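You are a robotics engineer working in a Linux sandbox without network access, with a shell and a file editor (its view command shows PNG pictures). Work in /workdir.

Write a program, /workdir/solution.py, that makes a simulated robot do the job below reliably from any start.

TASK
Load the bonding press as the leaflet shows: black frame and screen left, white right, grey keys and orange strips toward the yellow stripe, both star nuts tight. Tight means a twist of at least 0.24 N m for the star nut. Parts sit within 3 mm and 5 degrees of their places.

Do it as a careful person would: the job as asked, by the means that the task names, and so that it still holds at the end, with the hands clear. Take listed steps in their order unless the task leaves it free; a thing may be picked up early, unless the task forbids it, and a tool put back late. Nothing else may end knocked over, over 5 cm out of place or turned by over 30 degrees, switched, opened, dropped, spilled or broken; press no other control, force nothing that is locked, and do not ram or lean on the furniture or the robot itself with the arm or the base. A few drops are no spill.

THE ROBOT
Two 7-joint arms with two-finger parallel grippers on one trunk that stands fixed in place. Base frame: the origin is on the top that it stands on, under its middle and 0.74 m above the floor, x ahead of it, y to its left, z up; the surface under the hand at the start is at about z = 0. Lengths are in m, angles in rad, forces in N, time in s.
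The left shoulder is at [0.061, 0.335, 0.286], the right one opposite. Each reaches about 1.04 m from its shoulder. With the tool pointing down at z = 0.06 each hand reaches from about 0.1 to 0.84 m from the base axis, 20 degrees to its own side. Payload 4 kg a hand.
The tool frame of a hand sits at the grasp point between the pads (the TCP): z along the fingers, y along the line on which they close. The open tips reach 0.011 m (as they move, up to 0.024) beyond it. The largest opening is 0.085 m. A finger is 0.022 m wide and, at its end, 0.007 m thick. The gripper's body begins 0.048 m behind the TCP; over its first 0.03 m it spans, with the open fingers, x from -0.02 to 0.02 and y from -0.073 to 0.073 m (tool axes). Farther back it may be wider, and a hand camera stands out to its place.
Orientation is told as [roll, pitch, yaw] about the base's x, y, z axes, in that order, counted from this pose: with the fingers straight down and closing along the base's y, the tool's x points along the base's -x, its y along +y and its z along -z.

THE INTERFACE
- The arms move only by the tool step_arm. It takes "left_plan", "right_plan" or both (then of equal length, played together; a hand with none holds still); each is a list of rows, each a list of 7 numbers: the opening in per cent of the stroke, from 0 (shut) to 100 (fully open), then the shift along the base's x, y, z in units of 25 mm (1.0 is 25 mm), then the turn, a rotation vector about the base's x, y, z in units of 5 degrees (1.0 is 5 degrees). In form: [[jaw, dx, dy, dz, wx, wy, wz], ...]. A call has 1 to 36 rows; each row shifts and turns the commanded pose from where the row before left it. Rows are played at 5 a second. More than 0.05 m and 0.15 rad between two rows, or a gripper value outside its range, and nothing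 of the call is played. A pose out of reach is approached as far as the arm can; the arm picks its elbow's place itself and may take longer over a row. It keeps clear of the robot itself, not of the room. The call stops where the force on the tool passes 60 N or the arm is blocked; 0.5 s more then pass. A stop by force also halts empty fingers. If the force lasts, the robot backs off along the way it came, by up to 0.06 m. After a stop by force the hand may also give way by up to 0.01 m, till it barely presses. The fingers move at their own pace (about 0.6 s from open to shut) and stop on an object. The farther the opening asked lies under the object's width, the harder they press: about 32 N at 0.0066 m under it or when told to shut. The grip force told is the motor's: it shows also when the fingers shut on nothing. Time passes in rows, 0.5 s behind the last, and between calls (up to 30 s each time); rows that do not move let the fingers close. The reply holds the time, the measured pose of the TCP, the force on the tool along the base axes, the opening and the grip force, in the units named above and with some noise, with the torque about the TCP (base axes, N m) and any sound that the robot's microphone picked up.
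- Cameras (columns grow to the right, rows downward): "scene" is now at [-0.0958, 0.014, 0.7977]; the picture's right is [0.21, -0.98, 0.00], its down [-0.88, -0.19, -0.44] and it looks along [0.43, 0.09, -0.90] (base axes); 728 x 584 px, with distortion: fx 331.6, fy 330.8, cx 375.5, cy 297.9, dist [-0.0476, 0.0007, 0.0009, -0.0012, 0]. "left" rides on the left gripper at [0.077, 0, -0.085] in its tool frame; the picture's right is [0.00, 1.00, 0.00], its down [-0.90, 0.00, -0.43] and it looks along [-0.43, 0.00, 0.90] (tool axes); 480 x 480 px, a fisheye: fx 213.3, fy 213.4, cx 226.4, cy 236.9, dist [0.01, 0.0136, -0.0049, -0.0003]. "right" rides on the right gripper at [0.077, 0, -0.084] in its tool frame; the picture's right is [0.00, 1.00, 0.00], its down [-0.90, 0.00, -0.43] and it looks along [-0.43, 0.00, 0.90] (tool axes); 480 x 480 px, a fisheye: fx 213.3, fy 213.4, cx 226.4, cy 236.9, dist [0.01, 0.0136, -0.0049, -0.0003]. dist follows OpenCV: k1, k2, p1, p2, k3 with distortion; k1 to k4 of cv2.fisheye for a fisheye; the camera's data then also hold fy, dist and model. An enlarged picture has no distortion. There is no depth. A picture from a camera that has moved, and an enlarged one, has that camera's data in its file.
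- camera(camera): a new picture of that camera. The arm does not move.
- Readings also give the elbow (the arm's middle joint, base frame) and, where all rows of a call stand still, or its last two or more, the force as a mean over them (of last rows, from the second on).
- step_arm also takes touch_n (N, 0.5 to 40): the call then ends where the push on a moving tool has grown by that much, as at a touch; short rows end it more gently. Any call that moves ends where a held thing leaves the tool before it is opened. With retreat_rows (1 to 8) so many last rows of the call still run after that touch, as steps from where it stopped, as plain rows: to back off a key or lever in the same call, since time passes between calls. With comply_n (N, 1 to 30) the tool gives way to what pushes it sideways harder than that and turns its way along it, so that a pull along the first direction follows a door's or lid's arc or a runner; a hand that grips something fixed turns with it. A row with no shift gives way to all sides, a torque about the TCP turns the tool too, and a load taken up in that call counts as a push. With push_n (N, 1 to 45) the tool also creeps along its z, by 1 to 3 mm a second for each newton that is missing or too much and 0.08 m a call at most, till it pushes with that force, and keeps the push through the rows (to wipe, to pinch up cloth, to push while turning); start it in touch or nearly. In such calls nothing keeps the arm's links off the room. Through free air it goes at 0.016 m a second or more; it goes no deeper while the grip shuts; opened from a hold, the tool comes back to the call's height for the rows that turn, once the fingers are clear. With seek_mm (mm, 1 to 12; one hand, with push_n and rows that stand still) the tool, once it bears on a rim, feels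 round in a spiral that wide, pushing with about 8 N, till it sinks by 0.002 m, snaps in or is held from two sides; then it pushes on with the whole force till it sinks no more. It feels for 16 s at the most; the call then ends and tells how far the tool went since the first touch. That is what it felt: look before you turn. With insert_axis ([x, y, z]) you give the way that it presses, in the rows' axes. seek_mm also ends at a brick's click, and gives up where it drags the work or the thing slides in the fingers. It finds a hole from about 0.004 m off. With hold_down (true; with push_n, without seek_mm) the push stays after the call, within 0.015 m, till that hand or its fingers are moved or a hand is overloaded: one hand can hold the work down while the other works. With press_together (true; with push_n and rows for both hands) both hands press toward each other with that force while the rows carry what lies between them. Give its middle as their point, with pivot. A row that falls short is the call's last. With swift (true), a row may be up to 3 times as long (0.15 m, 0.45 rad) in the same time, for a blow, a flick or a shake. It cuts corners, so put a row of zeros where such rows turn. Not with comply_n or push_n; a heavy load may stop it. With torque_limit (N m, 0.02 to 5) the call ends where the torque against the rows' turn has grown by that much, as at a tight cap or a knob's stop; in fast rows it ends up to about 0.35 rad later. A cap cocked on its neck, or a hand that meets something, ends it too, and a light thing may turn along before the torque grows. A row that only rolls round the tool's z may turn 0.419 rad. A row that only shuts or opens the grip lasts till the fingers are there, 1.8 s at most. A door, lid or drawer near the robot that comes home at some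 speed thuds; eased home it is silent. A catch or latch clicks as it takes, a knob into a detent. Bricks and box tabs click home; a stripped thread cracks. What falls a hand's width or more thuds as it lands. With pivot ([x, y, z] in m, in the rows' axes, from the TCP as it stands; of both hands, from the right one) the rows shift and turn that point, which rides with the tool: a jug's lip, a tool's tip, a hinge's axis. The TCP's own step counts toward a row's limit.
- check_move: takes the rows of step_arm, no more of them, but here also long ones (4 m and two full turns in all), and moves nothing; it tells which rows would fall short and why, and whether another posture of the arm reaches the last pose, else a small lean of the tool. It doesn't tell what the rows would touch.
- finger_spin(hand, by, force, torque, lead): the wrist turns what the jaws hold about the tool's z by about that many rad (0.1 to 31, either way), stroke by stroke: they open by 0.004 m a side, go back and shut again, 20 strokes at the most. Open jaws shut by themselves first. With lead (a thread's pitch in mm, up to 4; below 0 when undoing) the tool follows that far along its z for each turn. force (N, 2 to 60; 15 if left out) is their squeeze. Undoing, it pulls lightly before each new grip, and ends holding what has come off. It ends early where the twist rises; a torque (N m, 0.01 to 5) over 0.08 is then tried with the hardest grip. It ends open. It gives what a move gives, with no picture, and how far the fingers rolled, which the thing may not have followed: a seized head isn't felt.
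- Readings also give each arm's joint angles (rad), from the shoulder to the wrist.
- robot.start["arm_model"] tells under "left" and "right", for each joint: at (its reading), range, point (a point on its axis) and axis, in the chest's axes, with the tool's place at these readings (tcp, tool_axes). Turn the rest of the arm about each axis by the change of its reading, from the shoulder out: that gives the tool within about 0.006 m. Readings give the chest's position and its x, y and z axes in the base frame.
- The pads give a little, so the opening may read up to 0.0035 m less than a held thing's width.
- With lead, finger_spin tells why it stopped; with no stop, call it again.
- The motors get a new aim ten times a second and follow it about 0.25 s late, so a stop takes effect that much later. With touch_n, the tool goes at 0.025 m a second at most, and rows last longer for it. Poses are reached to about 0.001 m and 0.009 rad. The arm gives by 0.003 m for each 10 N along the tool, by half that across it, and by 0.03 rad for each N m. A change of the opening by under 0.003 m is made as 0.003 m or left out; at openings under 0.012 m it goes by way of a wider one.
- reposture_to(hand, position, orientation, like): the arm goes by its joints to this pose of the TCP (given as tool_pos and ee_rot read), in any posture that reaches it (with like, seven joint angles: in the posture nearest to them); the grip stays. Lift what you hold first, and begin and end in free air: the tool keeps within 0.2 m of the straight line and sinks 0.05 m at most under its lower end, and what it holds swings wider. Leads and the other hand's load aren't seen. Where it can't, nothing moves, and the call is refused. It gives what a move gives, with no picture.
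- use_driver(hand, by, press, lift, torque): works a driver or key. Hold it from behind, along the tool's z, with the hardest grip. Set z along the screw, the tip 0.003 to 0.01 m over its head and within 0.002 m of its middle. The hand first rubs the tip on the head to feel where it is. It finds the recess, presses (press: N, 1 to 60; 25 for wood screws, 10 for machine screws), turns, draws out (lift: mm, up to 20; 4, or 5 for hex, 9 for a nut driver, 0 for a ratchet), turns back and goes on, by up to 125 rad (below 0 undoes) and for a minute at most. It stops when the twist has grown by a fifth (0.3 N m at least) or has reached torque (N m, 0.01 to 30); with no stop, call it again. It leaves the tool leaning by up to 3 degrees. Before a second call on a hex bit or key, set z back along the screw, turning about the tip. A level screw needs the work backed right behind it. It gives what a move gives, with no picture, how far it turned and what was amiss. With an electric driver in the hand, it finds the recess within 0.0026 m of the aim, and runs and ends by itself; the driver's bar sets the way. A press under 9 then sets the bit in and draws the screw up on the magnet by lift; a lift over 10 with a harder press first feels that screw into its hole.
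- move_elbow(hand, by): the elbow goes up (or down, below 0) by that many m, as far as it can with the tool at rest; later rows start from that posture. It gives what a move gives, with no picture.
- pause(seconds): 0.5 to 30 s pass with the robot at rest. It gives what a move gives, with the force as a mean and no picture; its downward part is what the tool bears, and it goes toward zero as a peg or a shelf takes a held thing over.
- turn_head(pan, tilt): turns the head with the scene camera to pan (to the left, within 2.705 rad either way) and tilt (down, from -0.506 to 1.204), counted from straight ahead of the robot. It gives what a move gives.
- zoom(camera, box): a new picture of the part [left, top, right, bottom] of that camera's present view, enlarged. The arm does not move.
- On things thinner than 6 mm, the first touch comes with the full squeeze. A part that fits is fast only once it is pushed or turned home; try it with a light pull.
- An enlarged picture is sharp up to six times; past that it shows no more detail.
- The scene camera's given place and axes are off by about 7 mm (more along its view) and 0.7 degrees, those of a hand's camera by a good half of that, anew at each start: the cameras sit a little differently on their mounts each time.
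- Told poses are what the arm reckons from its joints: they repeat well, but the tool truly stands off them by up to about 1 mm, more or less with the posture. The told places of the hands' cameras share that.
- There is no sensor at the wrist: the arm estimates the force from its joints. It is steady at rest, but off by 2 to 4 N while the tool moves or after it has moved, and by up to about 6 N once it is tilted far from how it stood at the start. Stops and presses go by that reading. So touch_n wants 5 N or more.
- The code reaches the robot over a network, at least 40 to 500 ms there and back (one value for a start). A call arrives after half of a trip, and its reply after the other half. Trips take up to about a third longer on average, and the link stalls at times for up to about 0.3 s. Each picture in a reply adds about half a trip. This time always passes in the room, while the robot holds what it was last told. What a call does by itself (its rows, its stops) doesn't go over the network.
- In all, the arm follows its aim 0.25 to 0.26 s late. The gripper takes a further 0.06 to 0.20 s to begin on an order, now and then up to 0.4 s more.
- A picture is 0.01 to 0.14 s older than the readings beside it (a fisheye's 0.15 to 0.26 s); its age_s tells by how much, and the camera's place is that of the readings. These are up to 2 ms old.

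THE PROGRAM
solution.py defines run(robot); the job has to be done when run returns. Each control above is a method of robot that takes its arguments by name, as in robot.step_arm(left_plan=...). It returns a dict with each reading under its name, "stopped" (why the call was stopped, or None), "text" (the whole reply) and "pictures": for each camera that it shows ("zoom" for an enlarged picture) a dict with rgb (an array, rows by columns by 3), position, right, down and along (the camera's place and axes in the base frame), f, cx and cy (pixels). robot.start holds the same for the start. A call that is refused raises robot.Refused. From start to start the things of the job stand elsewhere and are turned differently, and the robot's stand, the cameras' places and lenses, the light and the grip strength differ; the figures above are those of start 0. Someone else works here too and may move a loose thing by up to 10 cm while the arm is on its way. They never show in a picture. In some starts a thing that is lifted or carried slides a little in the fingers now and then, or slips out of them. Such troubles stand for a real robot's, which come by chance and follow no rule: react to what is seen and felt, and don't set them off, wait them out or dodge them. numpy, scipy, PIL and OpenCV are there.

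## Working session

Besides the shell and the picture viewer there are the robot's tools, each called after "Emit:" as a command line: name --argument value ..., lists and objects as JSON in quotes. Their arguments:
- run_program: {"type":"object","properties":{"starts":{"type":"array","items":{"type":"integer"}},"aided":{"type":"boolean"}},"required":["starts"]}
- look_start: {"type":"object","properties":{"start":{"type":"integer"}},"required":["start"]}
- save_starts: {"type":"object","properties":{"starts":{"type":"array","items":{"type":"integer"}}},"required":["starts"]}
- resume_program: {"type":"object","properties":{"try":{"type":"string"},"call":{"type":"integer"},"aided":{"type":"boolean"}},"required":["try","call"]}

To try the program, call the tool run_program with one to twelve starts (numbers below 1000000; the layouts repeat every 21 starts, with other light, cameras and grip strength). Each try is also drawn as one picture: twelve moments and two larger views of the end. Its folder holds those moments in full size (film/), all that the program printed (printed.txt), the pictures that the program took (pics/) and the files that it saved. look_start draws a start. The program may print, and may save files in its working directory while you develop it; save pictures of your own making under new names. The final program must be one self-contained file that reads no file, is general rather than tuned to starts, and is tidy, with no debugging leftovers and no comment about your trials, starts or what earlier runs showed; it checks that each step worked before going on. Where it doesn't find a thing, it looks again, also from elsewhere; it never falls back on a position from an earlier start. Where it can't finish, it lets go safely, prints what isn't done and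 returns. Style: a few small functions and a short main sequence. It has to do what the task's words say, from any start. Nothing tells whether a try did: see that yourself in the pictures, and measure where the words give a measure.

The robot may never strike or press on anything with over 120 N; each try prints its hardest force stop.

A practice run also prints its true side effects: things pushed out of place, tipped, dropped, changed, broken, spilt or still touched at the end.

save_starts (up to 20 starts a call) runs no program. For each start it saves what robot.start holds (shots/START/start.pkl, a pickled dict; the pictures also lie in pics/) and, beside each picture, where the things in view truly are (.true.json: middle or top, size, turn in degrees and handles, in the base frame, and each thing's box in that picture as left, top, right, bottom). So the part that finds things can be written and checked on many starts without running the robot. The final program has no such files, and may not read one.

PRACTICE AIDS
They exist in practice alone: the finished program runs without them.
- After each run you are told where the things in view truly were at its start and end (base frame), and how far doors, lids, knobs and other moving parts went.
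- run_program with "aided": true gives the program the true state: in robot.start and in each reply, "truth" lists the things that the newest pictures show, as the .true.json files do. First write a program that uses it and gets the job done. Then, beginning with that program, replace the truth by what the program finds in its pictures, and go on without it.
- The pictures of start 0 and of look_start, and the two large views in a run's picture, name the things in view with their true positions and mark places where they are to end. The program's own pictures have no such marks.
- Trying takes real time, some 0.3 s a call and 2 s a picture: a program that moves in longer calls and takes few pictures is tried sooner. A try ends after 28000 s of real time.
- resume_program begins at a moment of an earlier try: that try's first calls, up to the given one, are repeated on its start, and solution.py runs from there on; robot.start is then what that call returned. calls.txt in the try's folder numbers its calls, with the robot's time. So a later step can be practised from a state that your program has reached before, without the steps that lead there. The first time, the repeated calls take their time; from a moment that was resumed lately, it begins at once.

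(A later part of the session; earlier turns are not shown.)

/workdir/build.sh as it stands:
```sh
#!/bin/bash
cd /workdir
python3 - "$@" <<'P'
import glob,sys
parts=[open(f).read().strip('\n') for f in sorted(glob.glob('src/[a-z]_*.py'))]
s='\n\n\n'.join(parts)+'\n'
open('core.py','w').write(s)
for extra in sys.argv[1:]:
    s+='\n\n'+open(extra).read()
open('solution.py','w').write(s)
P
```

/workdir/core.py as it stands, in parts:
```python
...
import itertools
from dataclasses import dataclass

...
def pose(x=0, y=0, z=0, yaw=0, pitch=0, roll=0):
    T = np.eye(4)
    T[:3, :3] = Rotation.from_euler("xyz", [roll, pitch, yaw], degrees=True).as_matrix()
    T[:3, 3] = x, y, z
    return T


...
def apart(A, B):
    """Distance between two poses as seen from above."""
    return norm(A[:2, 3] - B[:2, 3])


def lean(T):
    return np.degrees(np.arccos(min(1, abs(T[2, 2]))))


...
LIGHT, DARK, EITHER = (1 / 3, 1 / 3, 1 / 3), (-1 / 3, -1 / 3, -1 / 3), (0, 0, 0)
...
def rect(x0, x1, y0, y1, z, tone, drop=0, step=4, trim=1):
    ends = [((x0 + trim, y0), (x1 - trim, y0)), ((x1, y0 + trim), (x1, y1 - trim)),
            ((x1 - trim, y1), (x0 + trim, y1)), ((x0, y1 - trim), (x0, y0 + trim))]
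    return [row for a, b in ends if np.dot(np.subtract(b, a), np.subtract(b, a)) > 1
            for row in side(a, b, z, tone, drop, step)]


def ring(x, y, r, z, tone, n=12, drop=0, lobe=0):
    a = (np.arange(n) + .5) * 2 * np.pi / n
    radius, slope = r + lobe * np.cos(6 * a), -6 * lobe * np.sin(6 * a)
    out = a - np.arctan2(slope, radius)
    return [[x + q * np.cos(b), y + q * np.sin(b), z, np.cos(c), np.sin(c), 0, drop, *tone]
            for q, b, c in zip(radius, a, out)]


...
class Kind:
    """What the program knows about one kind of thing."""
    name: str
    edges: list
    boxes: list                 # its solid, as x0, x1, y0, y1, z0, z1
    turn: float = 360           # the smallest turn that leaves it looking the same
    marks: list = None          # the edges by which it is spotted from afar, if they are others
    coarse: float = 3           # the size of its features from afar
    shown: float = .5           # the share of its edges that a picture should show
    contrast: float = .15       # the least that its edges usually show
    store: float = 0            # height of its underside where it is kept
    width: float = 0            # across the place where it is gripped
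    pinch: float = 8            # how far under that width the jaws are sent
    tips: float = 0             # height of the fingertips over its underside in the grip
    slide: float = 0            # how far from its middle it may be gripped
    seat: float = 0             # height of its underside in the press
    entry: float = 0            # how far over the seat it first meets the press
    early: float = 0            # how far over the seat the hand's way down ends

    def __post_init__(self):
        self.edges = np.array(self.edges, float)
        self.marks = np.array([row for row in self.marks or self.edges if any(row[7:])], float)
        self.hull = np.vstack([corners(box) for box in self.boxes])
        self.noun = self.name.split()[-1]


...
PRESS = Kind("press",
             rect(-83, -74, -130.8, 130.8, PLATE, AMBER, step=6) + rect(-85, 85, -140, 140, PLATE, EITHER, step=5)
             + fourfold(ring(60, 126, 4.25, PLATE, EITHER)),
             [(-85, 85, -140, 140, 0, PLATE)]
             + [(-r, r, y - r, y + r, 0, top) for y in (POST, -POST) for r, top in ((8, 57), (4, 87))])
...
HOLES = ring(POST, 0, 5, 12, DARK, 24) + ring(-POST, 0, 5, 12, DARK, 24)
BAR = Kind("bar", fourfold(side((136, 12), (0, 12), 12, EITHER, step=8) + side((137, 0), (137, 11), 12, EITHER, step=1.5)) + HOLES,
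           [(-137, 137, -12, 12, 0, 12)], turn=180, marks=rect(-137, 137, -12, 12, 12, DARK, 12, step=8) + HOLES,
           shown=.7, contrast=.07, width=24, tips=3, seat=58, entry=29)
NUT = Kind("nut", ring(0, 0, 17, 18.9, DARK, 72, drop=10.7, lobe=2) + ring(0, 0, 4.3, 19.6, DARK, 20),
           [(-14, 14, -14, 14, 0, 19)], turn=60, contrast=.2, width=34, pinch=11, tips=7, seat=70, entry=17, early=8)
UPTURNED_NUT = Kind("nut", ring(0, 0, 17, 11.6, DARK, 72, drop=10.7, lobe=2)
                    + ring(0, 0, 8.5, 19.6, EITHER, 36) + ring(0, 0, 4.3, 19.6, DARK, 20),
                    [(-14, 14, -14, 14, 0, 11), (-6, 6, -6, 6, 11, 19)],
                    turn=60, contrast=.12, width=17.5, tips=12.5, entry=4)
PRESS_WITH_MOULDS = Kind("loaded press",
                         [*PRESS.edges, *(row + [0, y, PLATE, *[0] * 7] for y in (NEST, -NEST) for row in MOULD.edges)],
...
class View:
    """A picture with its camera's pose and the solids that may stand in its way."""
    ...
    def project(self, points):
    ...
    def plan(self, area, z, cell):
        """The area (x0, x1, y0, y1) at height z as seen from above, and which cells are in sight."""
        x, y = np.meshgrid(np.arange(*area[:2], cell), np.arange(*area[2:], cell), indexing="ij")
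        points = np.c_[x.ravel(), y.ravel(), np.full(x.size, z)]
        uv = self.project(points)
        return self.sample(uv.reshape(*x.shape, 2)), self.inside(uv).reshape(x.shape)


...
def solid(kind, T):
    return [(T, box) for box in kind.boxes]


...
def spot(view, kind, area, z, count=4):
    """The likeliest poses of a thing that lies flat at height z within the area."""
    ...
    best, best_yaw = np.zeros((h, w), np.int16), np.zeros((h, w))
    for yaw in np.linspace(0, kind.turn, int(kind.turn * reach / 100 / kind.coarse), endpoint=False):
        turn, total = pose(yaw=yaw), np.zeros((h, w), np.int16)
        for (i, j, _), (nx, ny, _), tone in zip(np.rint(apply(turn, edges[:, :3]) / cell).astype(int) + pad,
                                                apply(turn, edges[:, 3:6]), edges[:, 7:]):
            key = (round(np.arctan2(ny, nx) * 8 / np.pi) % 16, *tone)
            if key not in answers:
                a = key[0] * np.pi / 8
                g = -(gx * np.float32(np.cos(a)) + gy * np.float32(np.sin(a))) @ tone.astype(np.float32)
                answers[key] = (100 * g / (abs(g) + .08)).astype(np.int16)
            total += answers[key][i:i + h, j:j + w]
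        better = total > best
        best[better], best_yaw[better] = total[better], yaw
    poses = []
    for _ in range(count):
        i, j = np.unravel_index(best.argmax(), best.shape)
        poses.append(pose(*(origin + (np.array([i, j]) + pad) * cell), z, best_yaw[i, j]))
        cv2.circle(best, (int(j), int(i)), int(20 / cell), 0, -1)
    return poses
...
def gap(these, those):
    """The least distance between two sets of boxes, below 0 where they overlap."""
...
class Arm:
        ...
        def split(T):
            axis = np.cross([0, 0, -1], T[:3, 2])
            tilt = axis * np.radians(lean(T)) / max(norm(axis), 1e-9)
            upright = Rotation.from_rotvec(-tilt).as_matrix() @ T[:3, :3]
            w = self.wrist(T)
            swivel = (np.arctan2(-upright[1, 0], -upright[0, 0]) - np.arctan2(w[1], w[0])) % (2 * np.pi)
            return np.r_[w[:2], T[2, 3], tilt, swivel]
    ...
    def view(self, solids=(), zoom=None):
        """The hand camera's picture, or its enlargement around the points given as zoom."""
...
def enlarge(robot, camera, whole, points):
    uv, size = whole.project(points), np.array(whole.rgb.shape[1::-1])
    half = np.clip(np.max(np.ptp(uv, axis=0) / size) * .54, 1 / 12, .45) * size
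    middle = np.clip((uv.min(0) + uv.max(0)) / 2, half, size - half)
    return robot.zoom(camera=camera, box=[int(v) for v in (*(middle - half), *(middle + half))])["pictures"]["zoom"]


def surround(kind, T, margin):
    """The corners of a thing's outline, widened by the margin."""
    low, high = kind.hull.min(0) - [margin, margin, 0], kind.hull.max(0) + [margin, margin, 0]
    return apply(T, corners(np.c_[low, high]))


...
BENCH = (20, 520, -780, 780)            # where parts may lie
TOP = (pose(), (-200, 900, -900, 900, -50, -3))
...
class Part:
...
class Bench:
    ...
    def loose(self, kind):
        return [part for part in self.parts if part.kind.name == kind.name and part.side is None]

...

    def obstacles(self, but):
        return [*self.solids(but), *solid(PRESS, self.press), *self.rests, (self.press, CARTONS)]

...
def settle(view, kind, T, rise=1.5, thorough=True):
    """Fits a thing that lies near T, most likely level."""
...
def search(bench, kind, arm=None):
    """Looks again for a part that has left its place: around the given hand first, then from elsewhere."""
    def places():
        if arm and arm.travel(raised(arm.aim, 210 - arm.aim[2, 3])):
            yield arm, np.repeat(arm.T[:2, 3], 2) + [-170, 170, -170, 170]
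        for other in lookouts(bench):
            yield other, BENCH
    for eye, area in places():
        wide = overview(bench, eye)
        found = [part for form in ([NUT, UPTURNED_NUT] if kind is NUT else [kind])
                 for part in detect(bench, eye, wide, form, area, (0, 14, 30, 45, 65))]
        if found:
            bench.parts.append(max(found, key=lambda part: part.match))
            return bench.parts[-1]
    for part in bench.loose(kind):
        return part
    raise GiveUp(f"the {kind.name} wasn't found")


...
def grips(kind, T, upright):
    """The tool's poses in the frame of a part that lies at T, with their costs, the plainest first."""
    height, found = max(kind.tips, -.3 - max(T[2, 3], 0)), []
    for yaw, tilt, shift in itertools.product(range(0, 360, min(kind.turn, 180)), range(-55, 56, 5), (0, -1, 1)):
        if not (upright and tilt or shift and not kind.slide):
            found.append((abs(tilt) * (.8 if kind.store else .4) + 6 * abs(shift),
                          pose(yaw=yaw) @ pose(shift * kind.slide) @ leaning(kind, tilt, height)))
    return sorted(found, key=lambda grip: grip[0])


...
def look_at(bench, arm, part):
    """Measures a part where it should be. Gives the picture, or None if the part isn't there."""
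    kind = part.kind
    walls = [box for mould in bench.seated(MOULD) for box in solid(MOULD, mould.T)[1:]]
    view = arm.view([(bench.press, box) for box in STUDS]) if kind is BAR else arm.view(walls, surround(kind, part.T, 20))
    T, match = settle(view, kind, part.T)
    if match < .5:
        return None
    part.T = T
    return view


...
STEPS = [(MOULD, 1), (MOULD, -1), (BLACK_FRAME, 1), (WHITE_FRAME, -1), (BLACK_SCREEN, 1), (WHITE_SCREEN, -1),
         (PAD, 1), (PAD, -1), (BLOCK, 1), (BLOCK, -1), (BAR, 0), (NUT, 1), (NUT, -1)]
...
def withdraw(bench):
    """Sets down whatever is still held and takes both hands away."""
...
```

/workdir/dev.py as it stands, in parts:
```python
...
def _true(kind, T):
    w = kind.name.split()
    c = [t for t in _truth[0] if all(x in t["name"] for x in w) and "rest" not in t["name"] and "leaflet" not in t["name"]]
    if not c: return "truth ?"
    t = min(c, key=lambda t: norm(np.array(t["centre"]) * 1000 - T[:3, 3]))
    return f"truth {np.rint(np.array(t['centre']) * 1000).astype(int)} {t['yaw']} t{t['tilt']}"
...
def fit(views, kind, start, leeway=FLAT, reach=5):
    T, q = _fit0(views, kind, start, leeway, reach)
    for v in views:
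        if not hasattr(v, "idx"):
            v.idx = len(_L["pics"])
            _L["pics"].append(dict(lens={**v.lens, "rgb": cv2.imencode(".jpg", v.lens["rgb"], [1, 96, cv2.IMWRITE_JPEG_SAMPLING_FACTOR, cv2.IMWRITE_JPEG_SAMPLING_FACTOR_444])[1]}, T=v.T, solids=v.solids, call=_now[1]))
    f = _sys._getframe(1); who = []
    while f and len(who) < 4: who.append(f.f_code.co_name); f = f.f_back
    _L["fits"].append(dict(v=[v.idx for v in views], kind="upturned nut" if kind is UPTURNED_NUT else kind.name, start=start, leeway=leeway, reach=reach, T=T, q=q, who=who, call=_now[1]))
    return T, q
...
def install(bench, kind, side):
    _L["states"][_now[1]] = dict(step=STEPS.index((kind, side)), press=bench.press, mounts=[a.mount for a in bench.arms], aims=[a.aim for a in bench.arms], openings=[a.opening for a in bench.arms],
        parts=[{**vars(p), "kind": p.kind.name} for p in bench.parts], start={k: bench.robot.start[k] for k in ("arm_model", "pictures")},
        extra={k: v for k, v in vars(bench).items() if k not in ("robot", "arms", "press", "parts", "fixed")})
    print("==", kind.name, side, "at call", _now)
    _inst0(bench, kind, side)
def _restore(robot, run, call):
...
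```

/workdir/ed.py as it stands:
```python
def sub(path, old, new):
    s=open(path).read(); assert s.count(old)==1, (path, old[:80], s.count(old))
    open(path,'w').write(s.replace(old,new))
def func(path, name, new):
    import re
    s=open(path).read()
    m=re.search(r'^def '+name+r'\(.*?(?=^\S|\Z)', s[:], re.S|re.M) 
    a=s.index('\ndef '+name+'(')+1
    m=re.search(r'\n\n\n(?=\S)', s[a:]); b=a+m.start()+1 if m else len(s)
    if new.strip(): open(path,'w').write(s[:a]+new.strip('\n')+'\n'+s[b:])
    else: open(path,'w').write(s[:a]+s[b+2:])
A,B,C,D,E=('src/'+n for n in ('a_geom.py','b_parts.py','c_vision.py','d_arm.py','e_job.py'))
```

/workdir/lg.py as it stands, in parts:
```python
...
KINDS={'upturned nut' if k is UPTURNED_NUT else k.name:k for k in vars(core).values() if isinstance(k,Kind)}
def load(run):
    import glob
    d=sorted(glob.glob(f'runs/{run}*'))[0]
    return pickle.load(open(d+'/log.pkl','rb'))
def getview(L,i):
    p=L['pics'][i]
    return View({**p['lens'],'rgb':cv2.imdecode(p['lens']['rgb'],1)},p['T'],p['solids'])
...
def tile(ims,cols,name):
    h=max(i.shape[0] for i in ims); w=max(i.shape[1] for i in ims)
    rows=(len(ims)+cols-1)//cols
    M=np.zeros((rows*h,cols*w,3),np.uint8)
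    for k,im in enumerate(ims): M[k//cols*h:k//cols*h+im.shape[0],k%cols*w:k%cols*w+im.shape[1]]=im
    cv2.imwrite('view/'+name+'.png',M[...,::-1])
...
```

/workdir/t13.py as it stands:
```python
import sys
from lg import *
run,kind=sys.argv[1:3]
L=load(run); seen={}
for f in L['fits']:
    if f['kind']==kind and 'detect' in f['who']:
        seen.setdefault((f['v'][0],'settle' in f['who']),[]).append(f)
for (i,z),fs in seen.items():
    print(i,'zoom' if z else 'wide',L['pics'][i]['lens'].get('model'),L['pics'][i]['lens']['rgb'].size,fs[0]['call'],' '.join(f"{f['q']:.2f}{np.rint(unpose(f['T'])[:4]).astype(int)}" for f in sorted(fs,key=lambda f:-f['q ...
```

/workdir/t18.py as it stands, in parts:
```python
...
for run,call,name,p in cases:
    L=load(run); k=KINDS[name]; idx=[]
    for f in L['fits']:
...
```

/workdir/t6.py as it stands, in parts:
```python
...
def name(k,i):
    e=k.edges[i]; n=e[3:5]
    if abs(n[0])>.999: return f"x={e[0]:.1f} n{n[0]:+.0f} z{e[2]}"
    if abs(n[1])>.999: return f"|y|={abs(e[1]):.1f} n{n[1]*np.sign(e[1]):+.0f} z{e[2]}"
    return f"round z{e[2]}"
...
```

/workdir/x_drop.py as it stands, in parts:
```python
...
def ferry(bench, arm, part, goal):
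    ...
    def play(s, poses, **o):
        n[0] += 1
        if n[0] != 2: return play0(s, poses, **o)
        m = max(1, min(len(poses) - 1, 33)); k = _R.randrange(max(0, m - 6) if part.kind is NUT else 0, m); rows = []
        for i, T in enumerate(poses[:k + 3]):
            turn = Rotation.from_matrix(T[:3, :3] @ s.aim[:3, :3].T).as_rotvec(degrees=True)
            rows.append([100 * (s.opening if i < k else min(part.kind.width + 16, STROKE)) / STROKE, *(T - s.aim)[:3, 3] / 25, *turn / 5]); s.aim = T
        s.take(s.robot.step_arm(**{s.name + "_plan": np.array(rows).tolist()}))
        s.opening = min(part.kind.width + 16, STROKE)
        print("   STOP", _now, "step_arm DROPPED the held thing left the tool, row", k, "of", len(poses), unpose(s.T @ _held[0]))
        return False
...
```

```bash
cd /workdir && python3 t13.py 027_start12 bar | tail -12 | cut -c1-170; python3 t13.py 027_start14 bar | tail -12 | cut -c1-170; grep -E "LIES bar" runs/027_start12/printed.txt runs/027_start14/printed.txt
```

```text
194 wide fisheye 70614 796 0.51[312 114  11  85] 0.44[317 104  -1  86] 0.37[188  21  45  71] 0.36[237  79   0  44]
199 wide fisheye 94610 809 0.55[257  98  14  91] 0.55[263 109  31  91] 0.52[269 118  46  92] 0.52[269 156  46  91]
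204 wide fisheye 70031 821 0.65[ 267 -119   14   90] 0.56[ 271 -104   29   90] 0.54[ 262 -127    1   89] 0.44[ 508 -148   67   92]
209 wide radial 187522 831 0.56[ 509 -142   46   86] 0.54[485 117  14  90] 0.53[ 503 -268   50   90] 0.51[471  96  33  91]
214 wide fisheye 93787 838 0.45[ 515 -136   45  100] 0.45[518 -52  65 111] 0.39[501 133  65 106] 0.38[513 460   0 106]
219 wide fisheye 64711 850 0.52[ 190 -112   30   89] 0.39[264 -83   1  90] 0.38[ 516 -276   66   91] 0.37[166 -99   0  89]
223 wide fisheye 99555 861 0.52[187 -50  29  89] 0.38[353 150  -1  90] 0.37[299 188  31  98] 0.35[249 298  45 129]
228 wide fisheye 73214 874 0.43[ 509 -121   65   90] 0.39[284  27   0 130] 0.38[513 -30  64  90] 0.35[296 198   1 100]
233 wide fisheye 87982 886 0.52[340 504  44 179] 0.51[210 391  45  87] 0.45[262 367  -1  86] 0.45[203 374  29  88]
238 wide fisheye 64911 898 0.35[ 504 -254   45   40] 0.35[ 514 -247   30   41] 0.35[ 493 -265   67   39] 0.13[ 251 -202    0    0]
242 wide fisheye 91887 908 0.48[220 361  27  92] 0.44[193 413   0  89] 0.43[271 360  27  84] 0.42[215 346  13  91]
247 wide fisheye 69149 920 0.47[266 -95  14  90] 0.42[ 443 -382   44   93] 0.40[ 271 -102   30   90] 0.39[286  11  -1  74]
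161 wide fisheye 97041 717 0.48[308 -84   0  81] 0.44[297 -50  44  81] 0.43[304 -46  31  84] 0.41[356  56   0  90]
166 wide fisheye 98996 728 0.59[304   8   0  88] 0.51[321  38  65  88] 0.48[307   5  14  88] 0.47[317  65  44  88]
171 wide fisheye 98655 740 0.54[ 510 -292   65   92] 0.52[ 298 -152   11   81] 0.49[297  48  -1  83] 0.46[ 512 -362   67   92]
176 wide radial 136273 751 0.62[295  50  58  88] 0.58[301  49  48  88] 0.54[311  46  28  88] 0.48[ 512 -441   41   92]
181 wide fisheye 95103 758 0.40[481 310  30 126] 0.36[332 282  30  85] 0.31[278 232  45 115] 0.00[ 65 472   0  24]
185 wide fisheye 94511 769 0.67[274 180  29  88] 0.50[ 310 -199   45   80] 0.47[ 513 -379   66   87] 0.00[  45 -438    0  171]
189 wide fisheye 108026 779 0.53[316  88  45  88] 0.51[312  88  30  88] 0.50[323  90  65  88] 0.47[319  -6  64  88]
194 wide fisheye 104757 791 0.52[313   9  45  88] 0.43[311  84  27  88] 0.43[ 512 -207   63  103] 0.42[178  32  14 176]
199 wide fisheye 89119 803 0.52[173 281  -1  86] 0.45[498 562  -1  76] 0.40[184 286  30  84] 0.40[178 287  13  85]
204 wide fisheye 91988 815 0.00[ 512 -250    0   50] 0.00[ 480 -282    0   48] 0.00[ 495 -268    0   48] 0.00[ 465 -298    0   48]
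205 wide fisheye 94951 819 0.58[316  68   0  90] 0.58[318  79  14  90] 0.56[315  93  30  85] 0.55[306   9  14  88]
210 wide fisheye 97862 831 0.44[ 298 -152   11   81] 0.42[ 195 -149    1   85] 0.38[ 286 -271   30   84] 0.37[ 518 -346   62    2]
runs/027_start12/printed.txt:   LIES bar truth [294 145  51] -88.0 t0 []
runs/027_start14/printed.txt:   LIES bar truth [301  50  57] -92.0 t90 [('bridge bar', [0.301, 0.05, 0.057], 90)]
```

```bash
cd /workdir && cat > t19.py <<'E'
from lg import *
ims=[]
for run,i,p,r in [("027_start2",193,(334,89,15),60),("027_start2",202,(334,89,15),60),("027_start8",178,(304,61,15),60),("027_start5",398,(364,295,15),60),("027_start11",337,(373,79,15),60),("027_start12",194,(294,145,57),180),("027_start12",199,(294,145,57),180),("027_start12",209,(294,145,57),180),("027_start14",161,(301,50,65),180),("027_start14",166,(301,50,65),180)]:
    v=getview(load(run),i); rgb,_=v.plan((p[0]-r,p[0]+r,p[1]-r,p[1]+r),p[2],r/150)
    ims.append(np.clip(rgb[::-1,::-1][:300,:300]*1.3,0,255).astype(np.uint8))
    if r==60: print(run,i,rgb[150+25,150].round(),rgb[150+60,150].round(),rgb[150,150+60].round(),rgb[150-60,150].round())
tile(ims,5,'a')
E
python3 t19.py
```

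```text
027_start2 193 [36. 38. 39.] [25. 28. 32.] [40. 44. 49.] [21. 24. 28.]
027_start2 202 [52. 53. 57.] [41. 44. 49.] [51. 55. 62.] [34. 36. 40.]
027_start8 178 [49. 47. 47.] [49. 48. 50.] [42. 43. 44.] [54. 56. 57.]
027_start5 398 [40. 38. 38.] [32. 33. 35.] [52. 54. 56.] [53. 56. 57.]
027_start11 337 [25. 23. 22.] [92. 91. 88.] [35. 35. 35.] [81. 80. 77.]
```

View /workdir/view/a.png

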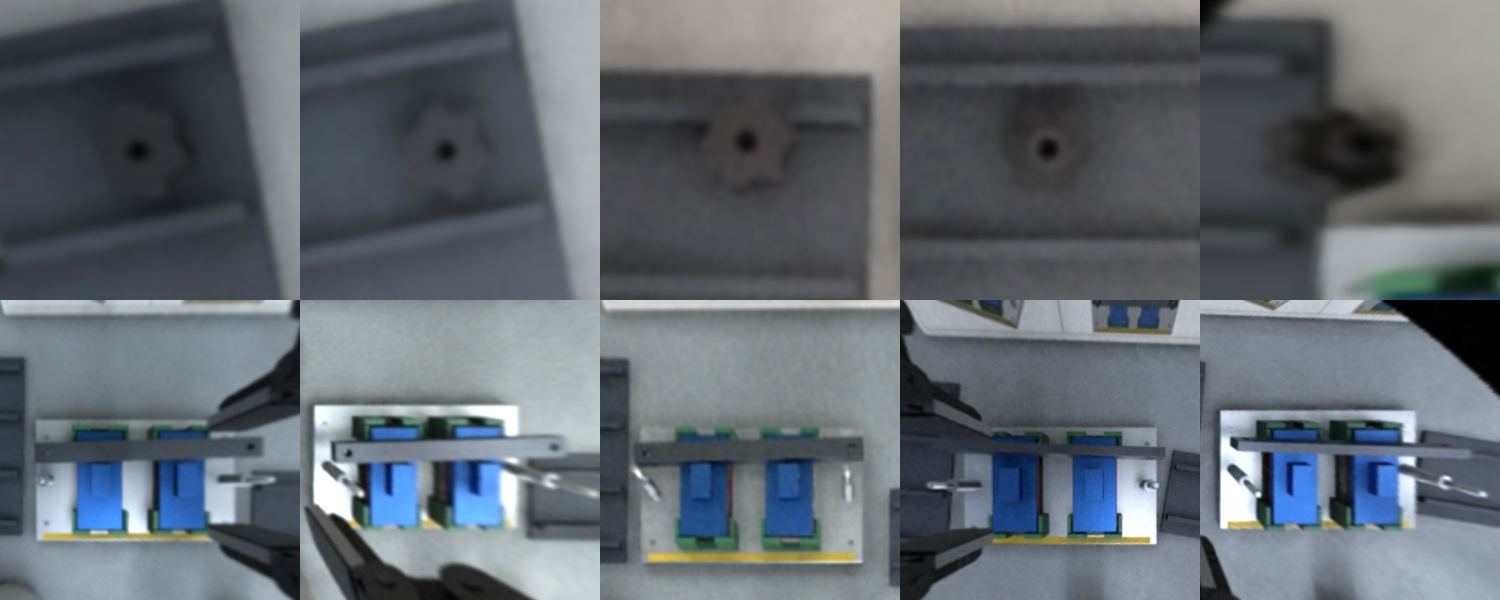

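```bash
cd /workdir && cat > t20.py <<'E'
from lg import *
L=load("027_start2")
for w,i,p in [(398,405,(183,-219,0)),(398,404,None),(398,403,None),(398,402,None),(398,401,None),(398,400,None),(398,399,None),(476,477,(235,-81,0))]:
    W=getview(L,w); v=getview(L,i); f=[f for f in L['fits'] if i in f['v']][0]
    pts=surround(KINDS[f['kind']],f['start'],12); uv=W.project(pts)
    print(i,{k:np.round(v.lens[k],1) for k in('f','cx','cy')},uv.min(0).round(),uv.max(0).round(), np.round(v.lens['along'],2), np.round(W.lens['along'],2), v.project(f['start'][None,:3,3]).round())
E
python3 t20.py; grep -n "zoom" runs/027_start2/calls.txt | sed -n 200,203p | cut -c1-200
```

```text
405 {'f': np.float64(111.9), 'cx': np.float64(239.8), 'cy': np.float64(239.8)} [426. 251.] [445. 278.] [-0.43 -0.02 -0.9 ] [-0.43 -0.02 -0.9 ] [[399. 260.]]
404 {'f': np.float64(491.9), 'cx': np.float64(-393.2), 'cy': np.float64(133.2)} [397. 250.] [426. 279.] [-0.43 -0.02 -0.9 ] [-0.43 -0.02 -0.9 ] [[167. 211.]]
403 {'f': np.float64(491.9), 'cx': np.float64(-393.2), 'cy': np.float64(133.2)} [398. 251.] [425. 279.] [-0.43 -0.02 -0.9 ] [-0.43 -0.02 -0.9 ] [[168. 212.]]
402 {'f': np.float64(111.9), 'cx': np.float64(239.8), 'cy': np.float64(239.8)} [425. 250.] [447. 273.] [-0.43 -0.02 -0.9 ] [-0.43 -0.02 -0.9 ] [[400. 257.]]
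401 {'f': np.float64(506.5), 'cx': np.float64(-397.5), 'cy': np.float64(139.5)} [394. 249.] [424. 277.] [-0.43 -0.02 -0.9 ] [-0.43 -0.02 -0.9 ] [[167. 214.]]
400 {'f': np.float64(504.5), 'cx': np.float64(-395.7), 'cy': np.float64(135.7)} [396. 250.] [423. 276.] [-0.43 -0.02 -0.9 ] [-0.43 -0.02 -0.9 ] [[170. 211.]]
399 {'f': np.float64(504.5), 'cx': np.float64(-395.7), 'cy': np.float64(135.7)} [395. 249.] [424. 277.] [-0.43 -0.02 -0.9 ] [-0.43 -0.02 -0.9 ] [[169. 211.]]
477 {'f': np.float64(495.5), 'cx': np.float64(-312.8), 'cy': np.float64(-85.6)} [375. 317.] [396. 339.] [ 0.33  0.27 -0.9 ] [ 0.33  0.27 -0.9 ] [[171. 187.]]
990:990 1518.0 s zoom
995:995 1523.5 s zoom
997:997 1525.8 s zoom
999:999 1528.2 s zoom
```

```bash
cd /workdir && cp -r src src_027 && cat > p1.py <<'E'
from ed import *
sub(A,"from dataclasses import dataclass","from dataclasses import dataclass, replace")
sub(B,'''    early: float = 0            # how far over the seat the hand's way down ends
''','''    early: float = 0            # how far over the seat the hand's way down ends
    tumbles: tuple = ()         # the tilts in which it may come to rest after a fall
''')
sub(B,'''        self.marks = np.array([row for row in self.marks or self.edges if any(row[7:])], float)
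''','''        self.marks = np.array(self.marks or [row for row in self.edges if any(row[7:])], float)
''')
sub(B,'''        self.noun = self.name.split()[-1]
''','''        self.noun, self.looks = self.name.split()[-1], [self]

    def add_faint_look(self, marks):
        """Adds how it shows on a ground of its own shade, where its outline may be lighter or darker."""
        edges = [[*row[:7], *EITHER] if row[6] else row for row in self.edges]
        self.looks.append(replace(self, edges=edges, marks=marks, coarse=2.5, contrast=.06))
''')
sub(B,'''NUT = Kind("nut", ring(0, 0, 17, 18.9, DARK, 72, drop=10.7, lobe=2) + ring(0, 0, 4.3, 19.6, DARK, 20),
           [(-14, 14, -14, 14, 0, 19)], turn=60, contrast=.2, width=34, pinch=11, tips=7, seat=70, entry=17, early=8)
UPTURNED_NUT = Kind("nut", ring(0, 0, 17, 11.6, DARK, 72, drop=10.7, lobe=2)
                    + ring(0, 0, 8.5, 19.6, EITHER, 36) + ring(0, 0, 4.3, 19.6, DARK, 20),
                    [(-14, 14, -14, 14, 0, 11), (-6, 6, -6, 6, 11, 19)],
                    turn=60, contrast=.12, width=17.5, tips=12.5, entry=4)
''','''BORE = ring(0, 0, 4.3, 19.6, DARK, 20)
NUT = Kind("nut", ring(0, 0, 17, 18.9, DARK, 72, drop=10.7, lobe=2) + BORE, [(-14, 14, -14, 14, 0, 19)],
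           turn=60, contrast=.2, width=34, pinch=11, tips=7, seat=70, entry=17, early=8, tumbles=(46, 90))
UPTURNED_NUT = Kind("nut", ring(0, 0, 17, 11.6, DARK, 72, drop=10.7, lobe=2) + ring(0, 0, 8.5, 19.6, EITHER, 36) + BORE,
                    [(-14, 14, -14, 14, 0, 11), (-6, 6, -6, 6, 11, 19)],
                    turn=60, contrast=.12, width=17.5, tips=12.5, entry=4, tumbles=(90,))
BAR.add_faint_look(rect(-137, 137, -12, 12, 12, EITHER, step=12) + HOLES)
NUT.add_faint_look(BORE)
UPTURNED_NUT.add_faint_look(BORE)
''')
sub(C,'''                g = -(gx * np.float32(np.cos(a)) + gy * np.float32(np.sin(a))) @ tone.astype(np.float32)
''','''                g = -(gx * np.float32(np.cos(a)) + gy * np.float32(np.sin(a)))
                g = g @ tone.astype(np.float32) if tone.any() else norm(g, axis=2) / 1.7
''')
E
python3 p1.py && ./build.sh && python3 - <<'E'
import sys; sys.path.insert(0,'/workdir')
import importlib.util,glob
from core import *
import core
old={}
src='\n\n'.join(open(f).read() for f in sorted(glob.glob('/workdir/src_027/[ab]_*.py'))); import types; m=types.ModuleType('o'); sys.modules['o']=m; exec(src,m.__dict__)
for n,k in vars(core).items():
    if isinstance(k,Kind): print(n,len(k.marks),len(getattr(m,n).marks))
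E
```

```text
PRESS 90 90
MOULD 140 140
BLACK_FRAME 108 108
WHITE_FRAME 134 134
BLACK_SCREEN 58 58
WHITE_SCREEN 140 140
PAD 114 114
BLOCK 114 114
BAR 122 122
NUT 92 92
UPTURNED_NUT 92 92
PRESS_WITH_MOULDS 370 370
```

```bash
cd /workdir && sed -i 's/k=KINDS\[name\]; idx/k=KINDS[name].looks[1]; idx/; s/; k.contrast=float.*$//' t18.py && python3 t18.py "(0,14,30,45,65)" | cut -c1-150
```

```text
027_start2 nut (334, 89, 5) [193, 202, 211, 220, 229]
   193 0.56@30 0.48@-0 0.43@31 0.42@-0 0.42@45 0.42@14 0.41@14 0.41@30 0.41@14 0.37@14 0.37@65 0.37@65 0.37@65 0.37@0 | best true []
   202 0.49@14 0.49@30 0.48@30 0.46@65 0.45@-0 0.44@-0 0.44@45 0.44@65 0.43@45 0.43@14 0.42@45 0.40@14 0.40@-0 0.39@0 | best true []
   211 0.59@0 0.55@30 0.54@0 0.52@14 0.52@45 0.51@14 0.51@65 0.49@46 0.49@65 0.49@30 0.49@-0 0.48@14 0.48@30 0.47@-0 | best true []
   220 0.90@13 *0.62@-0 0.61@-0 0.55@14 0.52@30 0.52@-0 0.49@45 0.49@14 0.47@45 0.45@65 0.44@45 0.42@30 0.42@30 0.42@30 | best true ['0.62']
   229 *0.72@0 0.69@14 0.65@65 0.63@30 *0.63@14 0.62@30 0.60@-0 0.59@14 0.58@0 0.55@45 0.54@-0 0.53@45 0.51@65 0.50@45 | best true ['0.72']
027_start8 nut (304, 61, 5) [178, 183, 192, 201, 210]
   178 *0.72@1 *0.69@13 0.48@14 0.47@65 0.46@65 0.46@0 0.45@30 0.43@45 0.43@45 0.42@45 0.41@0 0.40@30 0.39@14 0.39@45 | best true ['0.72']
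   183 0.57@29 *0.54@-0 0.50@45 0.47@-0 0.46@0 0.44@14 0.44@13 *0.43@13 0.42@66 0.41@65 0.40@-0 0.40@30 0.39@30 0.38@65 | best true ['0.54']
   192 0.86@-1 0.63@13 0.58@29 0.53@65 0.53@0 0.52@30 0.51@14 0.48@45 0.42@14 0.41@30 0.40@-0 0.39@45 0.38@65 0.37@45 | best true []
   201 0.62@0 0.57@45 0.57@30 0.54@-0 0.50@14 0.48@45 0.47@-0 0.46@30 0.45@65 0.44@65 0.44@30 0.44@14 0.43@65 0.43@14 | best true []
   210 0.69@45 0.68@14 0.63@30 0.63@-0 0.62@0 0.59@30 0.59@65 0.55@30 0.53@65 0.53@14 *0.52@0 0.50@65 0.49@45 0.48@14 | best true ['0.52']
027_start5 upturned nut (364, 295, 5) [398, 407, 416, 425, 434]
   398 *0.80@-0 0.72@-0 0.67@30 *0.66@13 0.65@14 0.61@65 0.60@0 0.55@45 0.55@30 0.55@14 0.51@66 0.50@30 0.49@65 0.47@-0 | best true ['0.80']
   407 not in view
   416 0.53@45 0.53@65 0.50@14 0.48@65 0.48@-0 0.46@65 0.46@14 0.44@30 0.44@45 0.44@30 0.44@45 0.44@0 0.43@45 0.42@14 | best true []
   425 0.60@45 0.55@-0 0.55@14 0.54@65 0.50@30 0.47@30 0.41@30 0.41@45 0.41@14 0.41@-0 0.39@30 0.38@14 0.38@-0 0.35@65 | best true []
   434 0.64@65 0.09@45 0.06@65 0.03@0 0.03@14 0.02@14 0.02@-0 0.02@30 0.00@0 0.00@0 0.00@0 0.00@14 0.00@14 0.00@14 | best true []
027_start12 bar (294, 145, 45) [194, 199, 204, 209, 214]
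   194 *0.73@45 *0.54@33 0.47@15 0.46@-0 0.42@45 0.41@-0 0.35@14 0.35@0 0.35@45 0.34@14 0.33@14 0.33@65 0.33@30 0.33@65 | best true ['0.73']
   199 *0.89@47 *0.73@30 *0.65@63 0.60@32 0.57@31 0.56@0 0.56@14 0.54@42 0.54@14 0.53@-1 0.52@46 0.51@66 0.49@45 0.49@14 | best true ['0.89']
   204 0.67@15 0.65@1 0.57@30 0.49@29 0.43@65 0.42@-0 0.40@68 0.38@64 0.38@45 0.37@45 0.34@30 0.33@14 0.32@14 0.31@45 | best true []
   209 0.69@64 0.64@45 0.60@66 0.60@15 0.59@14 0.56@65 0.56@0 0.55@31 0.55@44 0.54@64 0.54@30 0.54@30 0.53@-0 0.53@-0 | best true []
   214 not in view
027_start14 bar (301, 50, 45) [161, 166, 171, 176, 181]
   161 0.46@30 0.45@0 0.45@14 0.43@14 0.41@0 0.40@27 0.38@14 0.35@65 0.34@45 0.34@-0 0.33@65 *0.33@30 0.33@14 0.32@14 | best true ['0.33']
   166 0.55@31 0.53@45 0.53@13 0.52@1 0.50@44 0.49@30 0.47@32 0.47@44 0.46@64 0.46@13 0.46@16 0.45@13 0.45@44 0.44@45 | best true []
   171 0.57@-1 0.57@2 0.55@-1 0.52@14 0.51@0 0.47@45 0.47@45 0.47@17 0.46@47 0.45@30 0.45@62 0.45@30 0.44@17 0.43@64 | best true []
   176 0.77@14 0.69@65 0.65@65 0.62@65 0.62@30 0.61@65 0.57@65 0.55@45 0.54@45 0.53@46 *0.52@45 *0.52@30 0.50@30 0.49@-0 | best true ['0.52']
   181 not in view
027_start11 nut (373, 79, 5) [328, 337, 346, 355, 364]
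   328 0.52@0 0.52@0 0.51@-0 0.49@65 0.47@45 0.46@45 0.44@45 0.44@30 0.44@14 0.43@45 0.43@14 0.42@14 0.42@64 0.41@0 | best true []
   337 0.52@65 0.51@45 0.50@0 0.48@14 0.48@30 0.47@30 0.46@14 0.46@14 0.42@0 0.42@45 0.41@65 0.38@65 0.36@30 0.31@0 | best true []
   346 0.51@30 0.49@65 0.48@45 0.47@0 0.46@45 0.45@65 0.45@45 0.44@14 0.44@14 0.43@14 0.42@30 0.42@65 0.41@-0 0.41@14 | best true []
   355 0.62@30 0.60@-0 0.59@30 0.59@-0 0.57@65 0.56@45 0.56@0 0.54@65 0.53@65 0.52@14 0.52@14 0.51@14 0.50@45 0.48@30 | best true []
   364 0.56@30 0.56@-0 0.56@45 0.51@14 0.51@65 0.12@0 0.09@14 0.09@45 0.05@30 0.04@65 0.02@45 0.02@30 0.02@14 0.01@65 | best true []
```

```bash
cd /workdir && cat > p2.py <<'E'
from ed import *
sub(E,'''    def obstacles(self, but):
''','''    def ground(self):
        """The solids on which a fallen part may lie."""
        seated = [box for part in self.parts if part.side is not None for box in solid(part.kind, part.T)]
        return [TOP, solid(PRESS, self.press)[0], *self.rests, *seated]

    def obstacles(self, but):
''')
func(E,"detect",'''
def tumbled(kind, T):
    """Poses in which a thing that shows at T may lie after a fall."""
    return [T @ pose(z=15, yaw=yaw, roll=tilt) @ pose(z=-12) for tilt in kind.tumbles for yaw in range(0, 360, 30)]


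def detect(bench, arm, wide, kind, area=BENCH, want=1, fallen=False):
    """Things of a kind, not known so far, in the picture of a hand's camera, or of the head's if
    arm is None. Each one that is spotted is confirmed in an enlargement."""
    def new(T):
        ray = (T - wide.T)[:3, 3]
        alike = [part.T for part in bench.parts + found if part.kind.name == kind.name]
        return (all(norm(np.cross(ray, (other - wide.T)[:3, 3])) > 25 * norm(ray) for other in alike)
                and (kind.store or not bench.rests or gap(solid(kind, T), bench.ground()) > -4))

    def confirm(look, T):
        points, ray = surround(kind, T, 12), (T - wide.T)[:3, 3]
        close = arm.view(zoom=points) if arm else View(enlarge(bench.robot, "scene", wide, points), wide.T)
        if np.ptp(close.project(points), axis=0).max() < 40:
            return []
        close.solids = []
        starts = [T] + [pose(*ray * (z - T[2, 3]) / ray[2]) @ T for z in heights if abs(z - T[2, 3]) > 6]
        fits = [settle(close, look, start, rise, start is T) for start in starts]
        if fallen and look is kind:
            fits += [fit([close], look, start, (10, 10, 5, 10, 6, 6)) for start in tumbled(kind, T)]
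        T, match = max(fits, key=lambda f: f[1] - f[0][2, 3] / 600 - (not new(f[0])))
        rivals = [fit([close], part.kind, part.T)[1] - .15 for part in bench.parts
                  if part.kind.noun == kind.noun and apart(part.T, T) < 30]
        return [Part(kind, T, match)] if match > max([.62, *rivals]) and new(T) else []

    found, rise = [], 3 if arm else 10
    heights, looks = ((0, 6, 14, 30, 45, 65), kind.looks) if fallen else ([kind.store], [kind])
    for look in (look for look in looks if not found):
        guesses = [fit([wide], look, T, (30, 30, rise, 15, .3, .3)) for z in heights for T in spot(wide, look, area, z, 5)]
        tried = []
        for T, match in sorted(guesses, key=lambda guess: -guess[1]):
            uv = wide.project([T[:3, 3]])
            fresh = all(norm(uv - other) > 6 for other in tried) or not fallen
            if match > .3 and len(found) < want and len(tried) < want + 3 and fresh and new(T):
                tried.append(uv)
                found += confirm(look, T)
    return found
''')
sub(E,'''                 for part in detect(bench, eye, wide, form, area, (0, 14, 30, 45, 65))]
        if found:
            bench.parts.append(max(found, key=lambda part: part.match))
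            return bench.parts[-1]
''','''                 for part in detect(bench, eye, wide, form, area, fallen=True)]
        if found:
            part = max(found, key=lambda part: part.match)
            if part.kind is UPTURNED_NUT and lean(part.T) > 60:
                part.kind, part.T = NUT, part.T @ pose(z=19.6, pitch=180)
            bench.parts.append(part)
            return part
''')
sub(E,'''    for yaw, tilt, shift in itertools.product(range(0, 360, min(kind.turn, 180)), range(-55, 56, 5), (0, -1, 1)):
''','''    yaws = range(0, 360, 30 if kind is NUT and lean(T) > 25 else min(kind.turn, 180))
    for yaw, tilt, shift in itertools.product(yaws, range(-55, 56, 5), (0, -1, 1)):
''')
sub(E,'''    T, match = settle(view, kind, part.T)
    if match < .5:
        return None
    part.T = T
    return view
''','''    for look in kind.looks:
        T, match = settle(view, look, part.T)
        if match > (.5 if look is kind else .62):
            part.T = T
            return view
    return None
''')
E
python3 p2.py && grep -n "kind=\"upturned" dev.py && sed -i 's/kind="upturned nut" if kind is UPTURNED_NUT else kind.name,/kind=("upturned nut" if kind in UPTURNED_NUT.looks else kind.name) + " faint" * (kind.contrast == .06),/' dev.py && sed -i "s/^def load/KINDS.update({n+' faint':k.looks[1] for n,k in list(KINDS.items()) if len(k.looks)>1})\ndef load/" lg.py && grep -nE "^==|DROPPED" runs/027_start{2,8,5,12,11,3,6}/printed.txt | grep -E "nut|bar|DROPPED" | awk -F: '{print $1,$3,$4}' | grep -A3 -E "== (nut|bar)" | cut -c1-150 | sed 's/runs.//; s/.printed.txt//; s/step_arm DROPPED the held thing left the tool//'
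```

```text
45:    _L["fits"].append(dict(v=[v.idx for v in views], kind="upturned nut" if kind is UPTURNED_NUT else kind.name, start=start, leeway=leeway, reach=reach, T=T, q=q, who=who, call=_now[1]))
027_start2 == bar 0 at call [1177.8, 758] 
027_start2    STOP [1207.6, 772] , row 2 of 6 [ 273.78 -150.22  100.06   90.66   -0.11  
027_start2 == nut 1 at call [1270.1, 815] 
027_start2    STOP [1293.8, 827] , row 7 of 12 [289.09  20.84  99.94 -52.26  -0.33   0.1
027_start8    STOP [153.1, 98] , row 16 of 20 [270.19 -95.78  57.07 179.67   0.33   0.16
027_start8    STOP [229.8, 154] , row 18 of 23 [ 297.77 -209.52   51.55  179.54    0.26 
--
027_start8 == bar 0 at call [970.9, 711] 
027_start8 == nut 1 at call [1014.1, 743] 
027_start8    STOP [1034.7, 755] , row 7 of 12 [283.3   24.67  98.52 -52.13   0.33  -0.2
027_start5    STOP [196.8, 122] , row 7 of 20 [ 173.46 -166.34   45.97    7.07   -0.82  
027_start5    STOP [321.8, 211] , row 8 of 38 [266.07 316.35  65.43 109.57  14.01   2.9 
--
027_start5 == bar 0 at call [1045.5, 706] 
027_start5    STOP [1103.5, 736] , row 1 of 5 [284.32  51.38  99.56  91.14  -0.13   0.12
027_start5 == nut 1 at call [1155.0, 777] 
027_start5    STOP [1177.1, 789] , row 8 of 14 [296.51 238.12  88.21 -43.71  -0.05   0.1
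027_start5    STOP [1633.4, 1121] , row 16 of 20 [259.74 166.85  98.96 119.1   -0.06   0
027_start5    STOP [1876.7, 1270] , row 7 of 9 [258.63 172.75 100.3  119.66   0.05  -0.0
027_start5 == nut -1 at call [2156.5, 1338] 
027_start12    STOP [125.5, 81] , row 0 of 24 [181.63 532.94  40.74  82.64  -2.37  -0.46
027_start12    STOP [206.2, 139] , row 8 of 24 [ 184.75 -137.41   39.45  164.25    7.05 
027_start12    STOP [278.4, 195] , row 6 of 13 [352.68 219.36  58.02  -0.36   0.07   0.2
--
027_start12 == bar 0 at call [1061.6, 774] 
027_start12    STOP [1086.4, 788] , row 3 of 6 [257.27 150.22 100.37  89.89  -0.1   -0.1
027_start11    STOP [183.5, 110] , row 7 of 21 [333.23 195.26  40.39 172.13   0.27   0.6
027_start11    STOP [275.5, 168] , row 16 of 27 [ 352.81 -224.34   38.89 -179.79   -0.33
--
027_start11 == bar 0 at call [1106.0, 699] 
027_start11    STOP [1130.6, 713] , row 0 of 6 [322.   -59.95  78.08  87.19  -0.1   -0.2
027_start11 == nut 1 at call [1214.1, 768] 
027_start11    STOP [1249.1, 784] , row 20 of 22 [ 391.42   40.66   40.   -150.15   -0.1
027_start11    STOP [1586.0, 1015] , row 9 of 15 [ 409.67 -136.42   39.15   75.31    1.9
027_start11 == nut -1 at call [1866.4, 1079] 
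027_start3    STOP [271.3, 189] , row 12 of 29 [304.75 252.48 100.06  90.7   10.69  -0.0
027_start3    STOP [347.1, 243] , row 1 of 29 [350.08 436.46  39.73 163.28  -1.72  -1.79
027_start3    STOP [482.3, 336] , row 0 of 4 [273.24 118.34  58.01   0.58  -0.53  -0.12]
--
027_start3 == bar 0 at call [852.0, 618] 
027_start3    STOP [871.8, 631] , row 2 of 6 [263.24 150.07 100.74  90.13  -0.21  -0.29]
027_start3 == nut 1 at call [955.5, 688] 
027_start3    STOP [982.5, 702] , row 9 of 15 [386.72 235.35  39.57 -76.31   0.15   0.03
027_start3    STOP [1076.9, 769] , row 0 of 7 [329.62 206.62  65.59 -16.21  -0.08  -0.27
027_start3    STOP [1119.0, 799] , row 3 of 6 [258.16 271.22  99.23  59.98   0.28   0.11
027_start3 == nut -1 at call [1674.1, 1086] 
027_start6    STOP [167.3, 107] , row 17 of 20 [257.59 202.13  58.25   0.59  -0.17   0.2
027_start6    STOP [251.2, 163] , row 8 of 22 [332.44 -92.49  39.   172.8    3.07  -1.78
027_start6    STOP [362.7, 233] , row 2 of 14 [342.39 329.41  58.84   0.39  -0.19  -0.15
--
027_start6 == bar 0 at call [1408.8, 898] 
027_start6    STOP [1466.8, 928] , row 0 of 5 [309.91 149.71 101.19  89.09  -0.25  -0.34
027_start6 == nut 1 at call [1538.5, 973] 
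027_start6    STOP [1563.3, 985] , row 10 of 17 [393.83 258.65  39.07 -71.68   0.07   0.
027_start6    STOP [1711.8, 1070] , row 6 of 9 [257.23 272.24  99.88 120.28   0.43  -0.0
027_start6    STOP [2136.9, 1371] , row 16 of 22 [278.06 206.54  93.34 113.45  -0.05   0
027_start6 == nut -1 at call [2672.4, 1613] 
```

```bash
cd /workdir && cat > x_cfg.py <<'E'
CASES = {1293.8: ("027_start2", 815, 0), 1034.7: ("027_start8", 743, 0), 1177.1: ("027_start5", 777, 0), 1086.4: ("027_start12", 774, 1),
         1249.1: ("027_start11", 768, 0), 1119.0: ("027_start3", 688, 1)}
E
cat > x_resume.py <<'E'
_search0 = search
def search(bench, kind, arm=None):
    if arm: arm.view(); print("   LIES", kind.name, _true(kind, arm.T))
    return _search0(bench, kind, arm)
def _run0(robot):
    RESUME = CASES[min(CASES, key=lambda t: abs(t - robot.start["time_s"]))]; print(RESUME, robot.start["time_s"])
    bench, step = _restore(robot, *RESUME[:2])
    for a in bench.arms:
        if len(RESUME) > 2: a.aim, a.opening = a.T, a.width
    try:
        if len(RESUME) > 2:
            kind, side = STEPS[step]
            bench.parts.remove(max(bench.loose(kind), key=lambda part: side * part.T[1, 3])); search(bench, kind, bench.arms[RESUME[2]])
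        for kind, side in STEPS[step:step + 1]: install(bench, kind, side)
        print("The step is done")
    except GiveUp as e: print("Stopped", e)
    withdraw(bench)
E
./build.sh dev.py x_cfg.py x_resume.py; sed -n 825,828p runs/027_start2/calls.txt; python3 -c "import solution"
```

```text
825 1289.1 s step_arm
826 1291.0 s step_arm
827 1293.8 s step_arm
828 1295.3 s step_arm
```

Emit:
resume_program --try "027_start2" --call 827 --aided true

```text
start 2: the program ran to its end; ended at 1573 s after 75 calls; force stops 0; side effects: none; picture: runs/028_start2/film.png
truly, at the start (base frame, m): alignment mould middle [0.229, 0.351, 0.014], turned -108.0 degrees; black phone frame middle [0.197, 0.068, 0.017], turned -78.0 degrees; black front screen middle [0.321, 0.19, 0.016], turned 102.0 degrees; silicone pad middle [0.192, -0.35, 0.017], turned -81.0 degrees; pressure block middle [0.392, -0.355, 0.01], turned -92.0 degrees; alignment mould middle [0.105, -0.602, 0.014], turned -124.0 degrees; white phone frame middle [0.178, 0.16, 0.017], turned 102.0 degrees; white front screen middle [0.34, 0.098, 0.016], turned -78.0 degrees; silicone pad middle [0.207, -0.443, 0.017], turned -81.0 degrees; pressure block middle [0.372, -0.69, 0.01], turned -8.0 degrees; bridge bar middle [0.414, -0.15, 0.006], turned -84.0 degrees; star nut middle [0.448, 0.264, 0.01], turned 83.0 degrees; star nut middle [0.259, -0.557, 0.01], turned 41.0 degrees; press leaflet middle [0.589, -0.156, 0.133], turned -87.0 degrees; sealed cragfil carton middle [0.621, -0.455, 0.052], turned -89.0 degrees; sealed cragfil carton middle [0.617, -0.585, 0.052], turned -93.0 degrees
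truly, at the end (base frame, m): alignment mould middle [0.258, -0.098, 0.03], turned -90.0 degrees; black phone frame middle [0.258, -0.098, 0.027], turned -90.0 degrees; black front screen middle [0.258, -0.098, 0.031], turned -90.0 degrees; silicone pad middle [0.258, -0.099, 0.035], turned -90.0 degrees; pressure block middle [0.257, -0.099, 0.048], turned -90.0 degrees; alignment mould middle [0.258, -0.202, 0.03], turned -90.0 degrees; white phone frame middle [0.259, -0.202, 0.027], turned -90.0 degrees; white front screen middle [0.259, -0.202, 0.031], turned -90.0 degrees; silicone pad middle [0.259, -0.202, 0.035], turned -90.0 degrees; pressure block middle [0.259, -0.201, 0.048], turned 90.0 degrees; bridge bar middle [0.258, -0.151, 0.064], turned -90.0 degrees; star nut middle [0.258, -0.028, 0.08], turned -7.0 degrees; star nut middle [0.259, -0.557, 0.01], turned 41.0 degrees; ribbed screen rest middle [0.254, 0.127, 0.007], turned -79.0 degrees; sealed ampelvo carton middle [0.619, 0.29, 0.051], turned -88.0 degrees; sealed cragfil carton middle [0.617, -0.585, 0.052], turned -93.0 degrees
0.459, 1.913, 0.335, 0.74, 0.389] [0.35, -0.3, -0.01] the twist at the wrist rose to the torque asked for
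      jaws 0: width 34.8 squeeze 40.4 z 103.5 F [-1.6, -2.2, 2.3] tq before -0.06
      jaws 48: width 48.1 squeeze 0.0 z 103.4 F [-0.8, -1.7, -0.2] tq before 0.52
      jaws 0: width 34.4 squeeze 40.3 z 103.5 F [-1.8, -0.8, 1.9] tq before -0.12
      jaws 48: width 48.1 squeeze 0.1 z 103.5 F [-0.7, -0.6, 0.6] tq before 0.26
 [881] resists -> True q=0.73/15 #18 truth [258 -28  80] -7.0 t0 [33.3, 33.2, 33.3, 33.2, 33.2, 27.3, 27.3, 27.3, 27.3, 23.0, 23.0, 23.0, 23.0]
      jaws 42: width 42.0 squeeze 0.1 z 103.6 F [-0.6, -0.6, 0.5] tq before 0.0
 [886] look_at <nut [258.25 -27.11  69.89  82.91  -0.     0.  ]> -> view q=0.80/2 #19 truth [258 -28  80] -7.0 t0
 [888] sight -> [ 257.61 -149.66    0.24   -0.07    0.      0.01] q=0.85/1 #19
 [888] inspect -> seated truth [258 -28  80] -7.0 t0 lies [ 0.49  0.17 -0.37 22.97  0.   -0.01]
The step is done
END [1572.8, 890] real 122 s cpu 17
```

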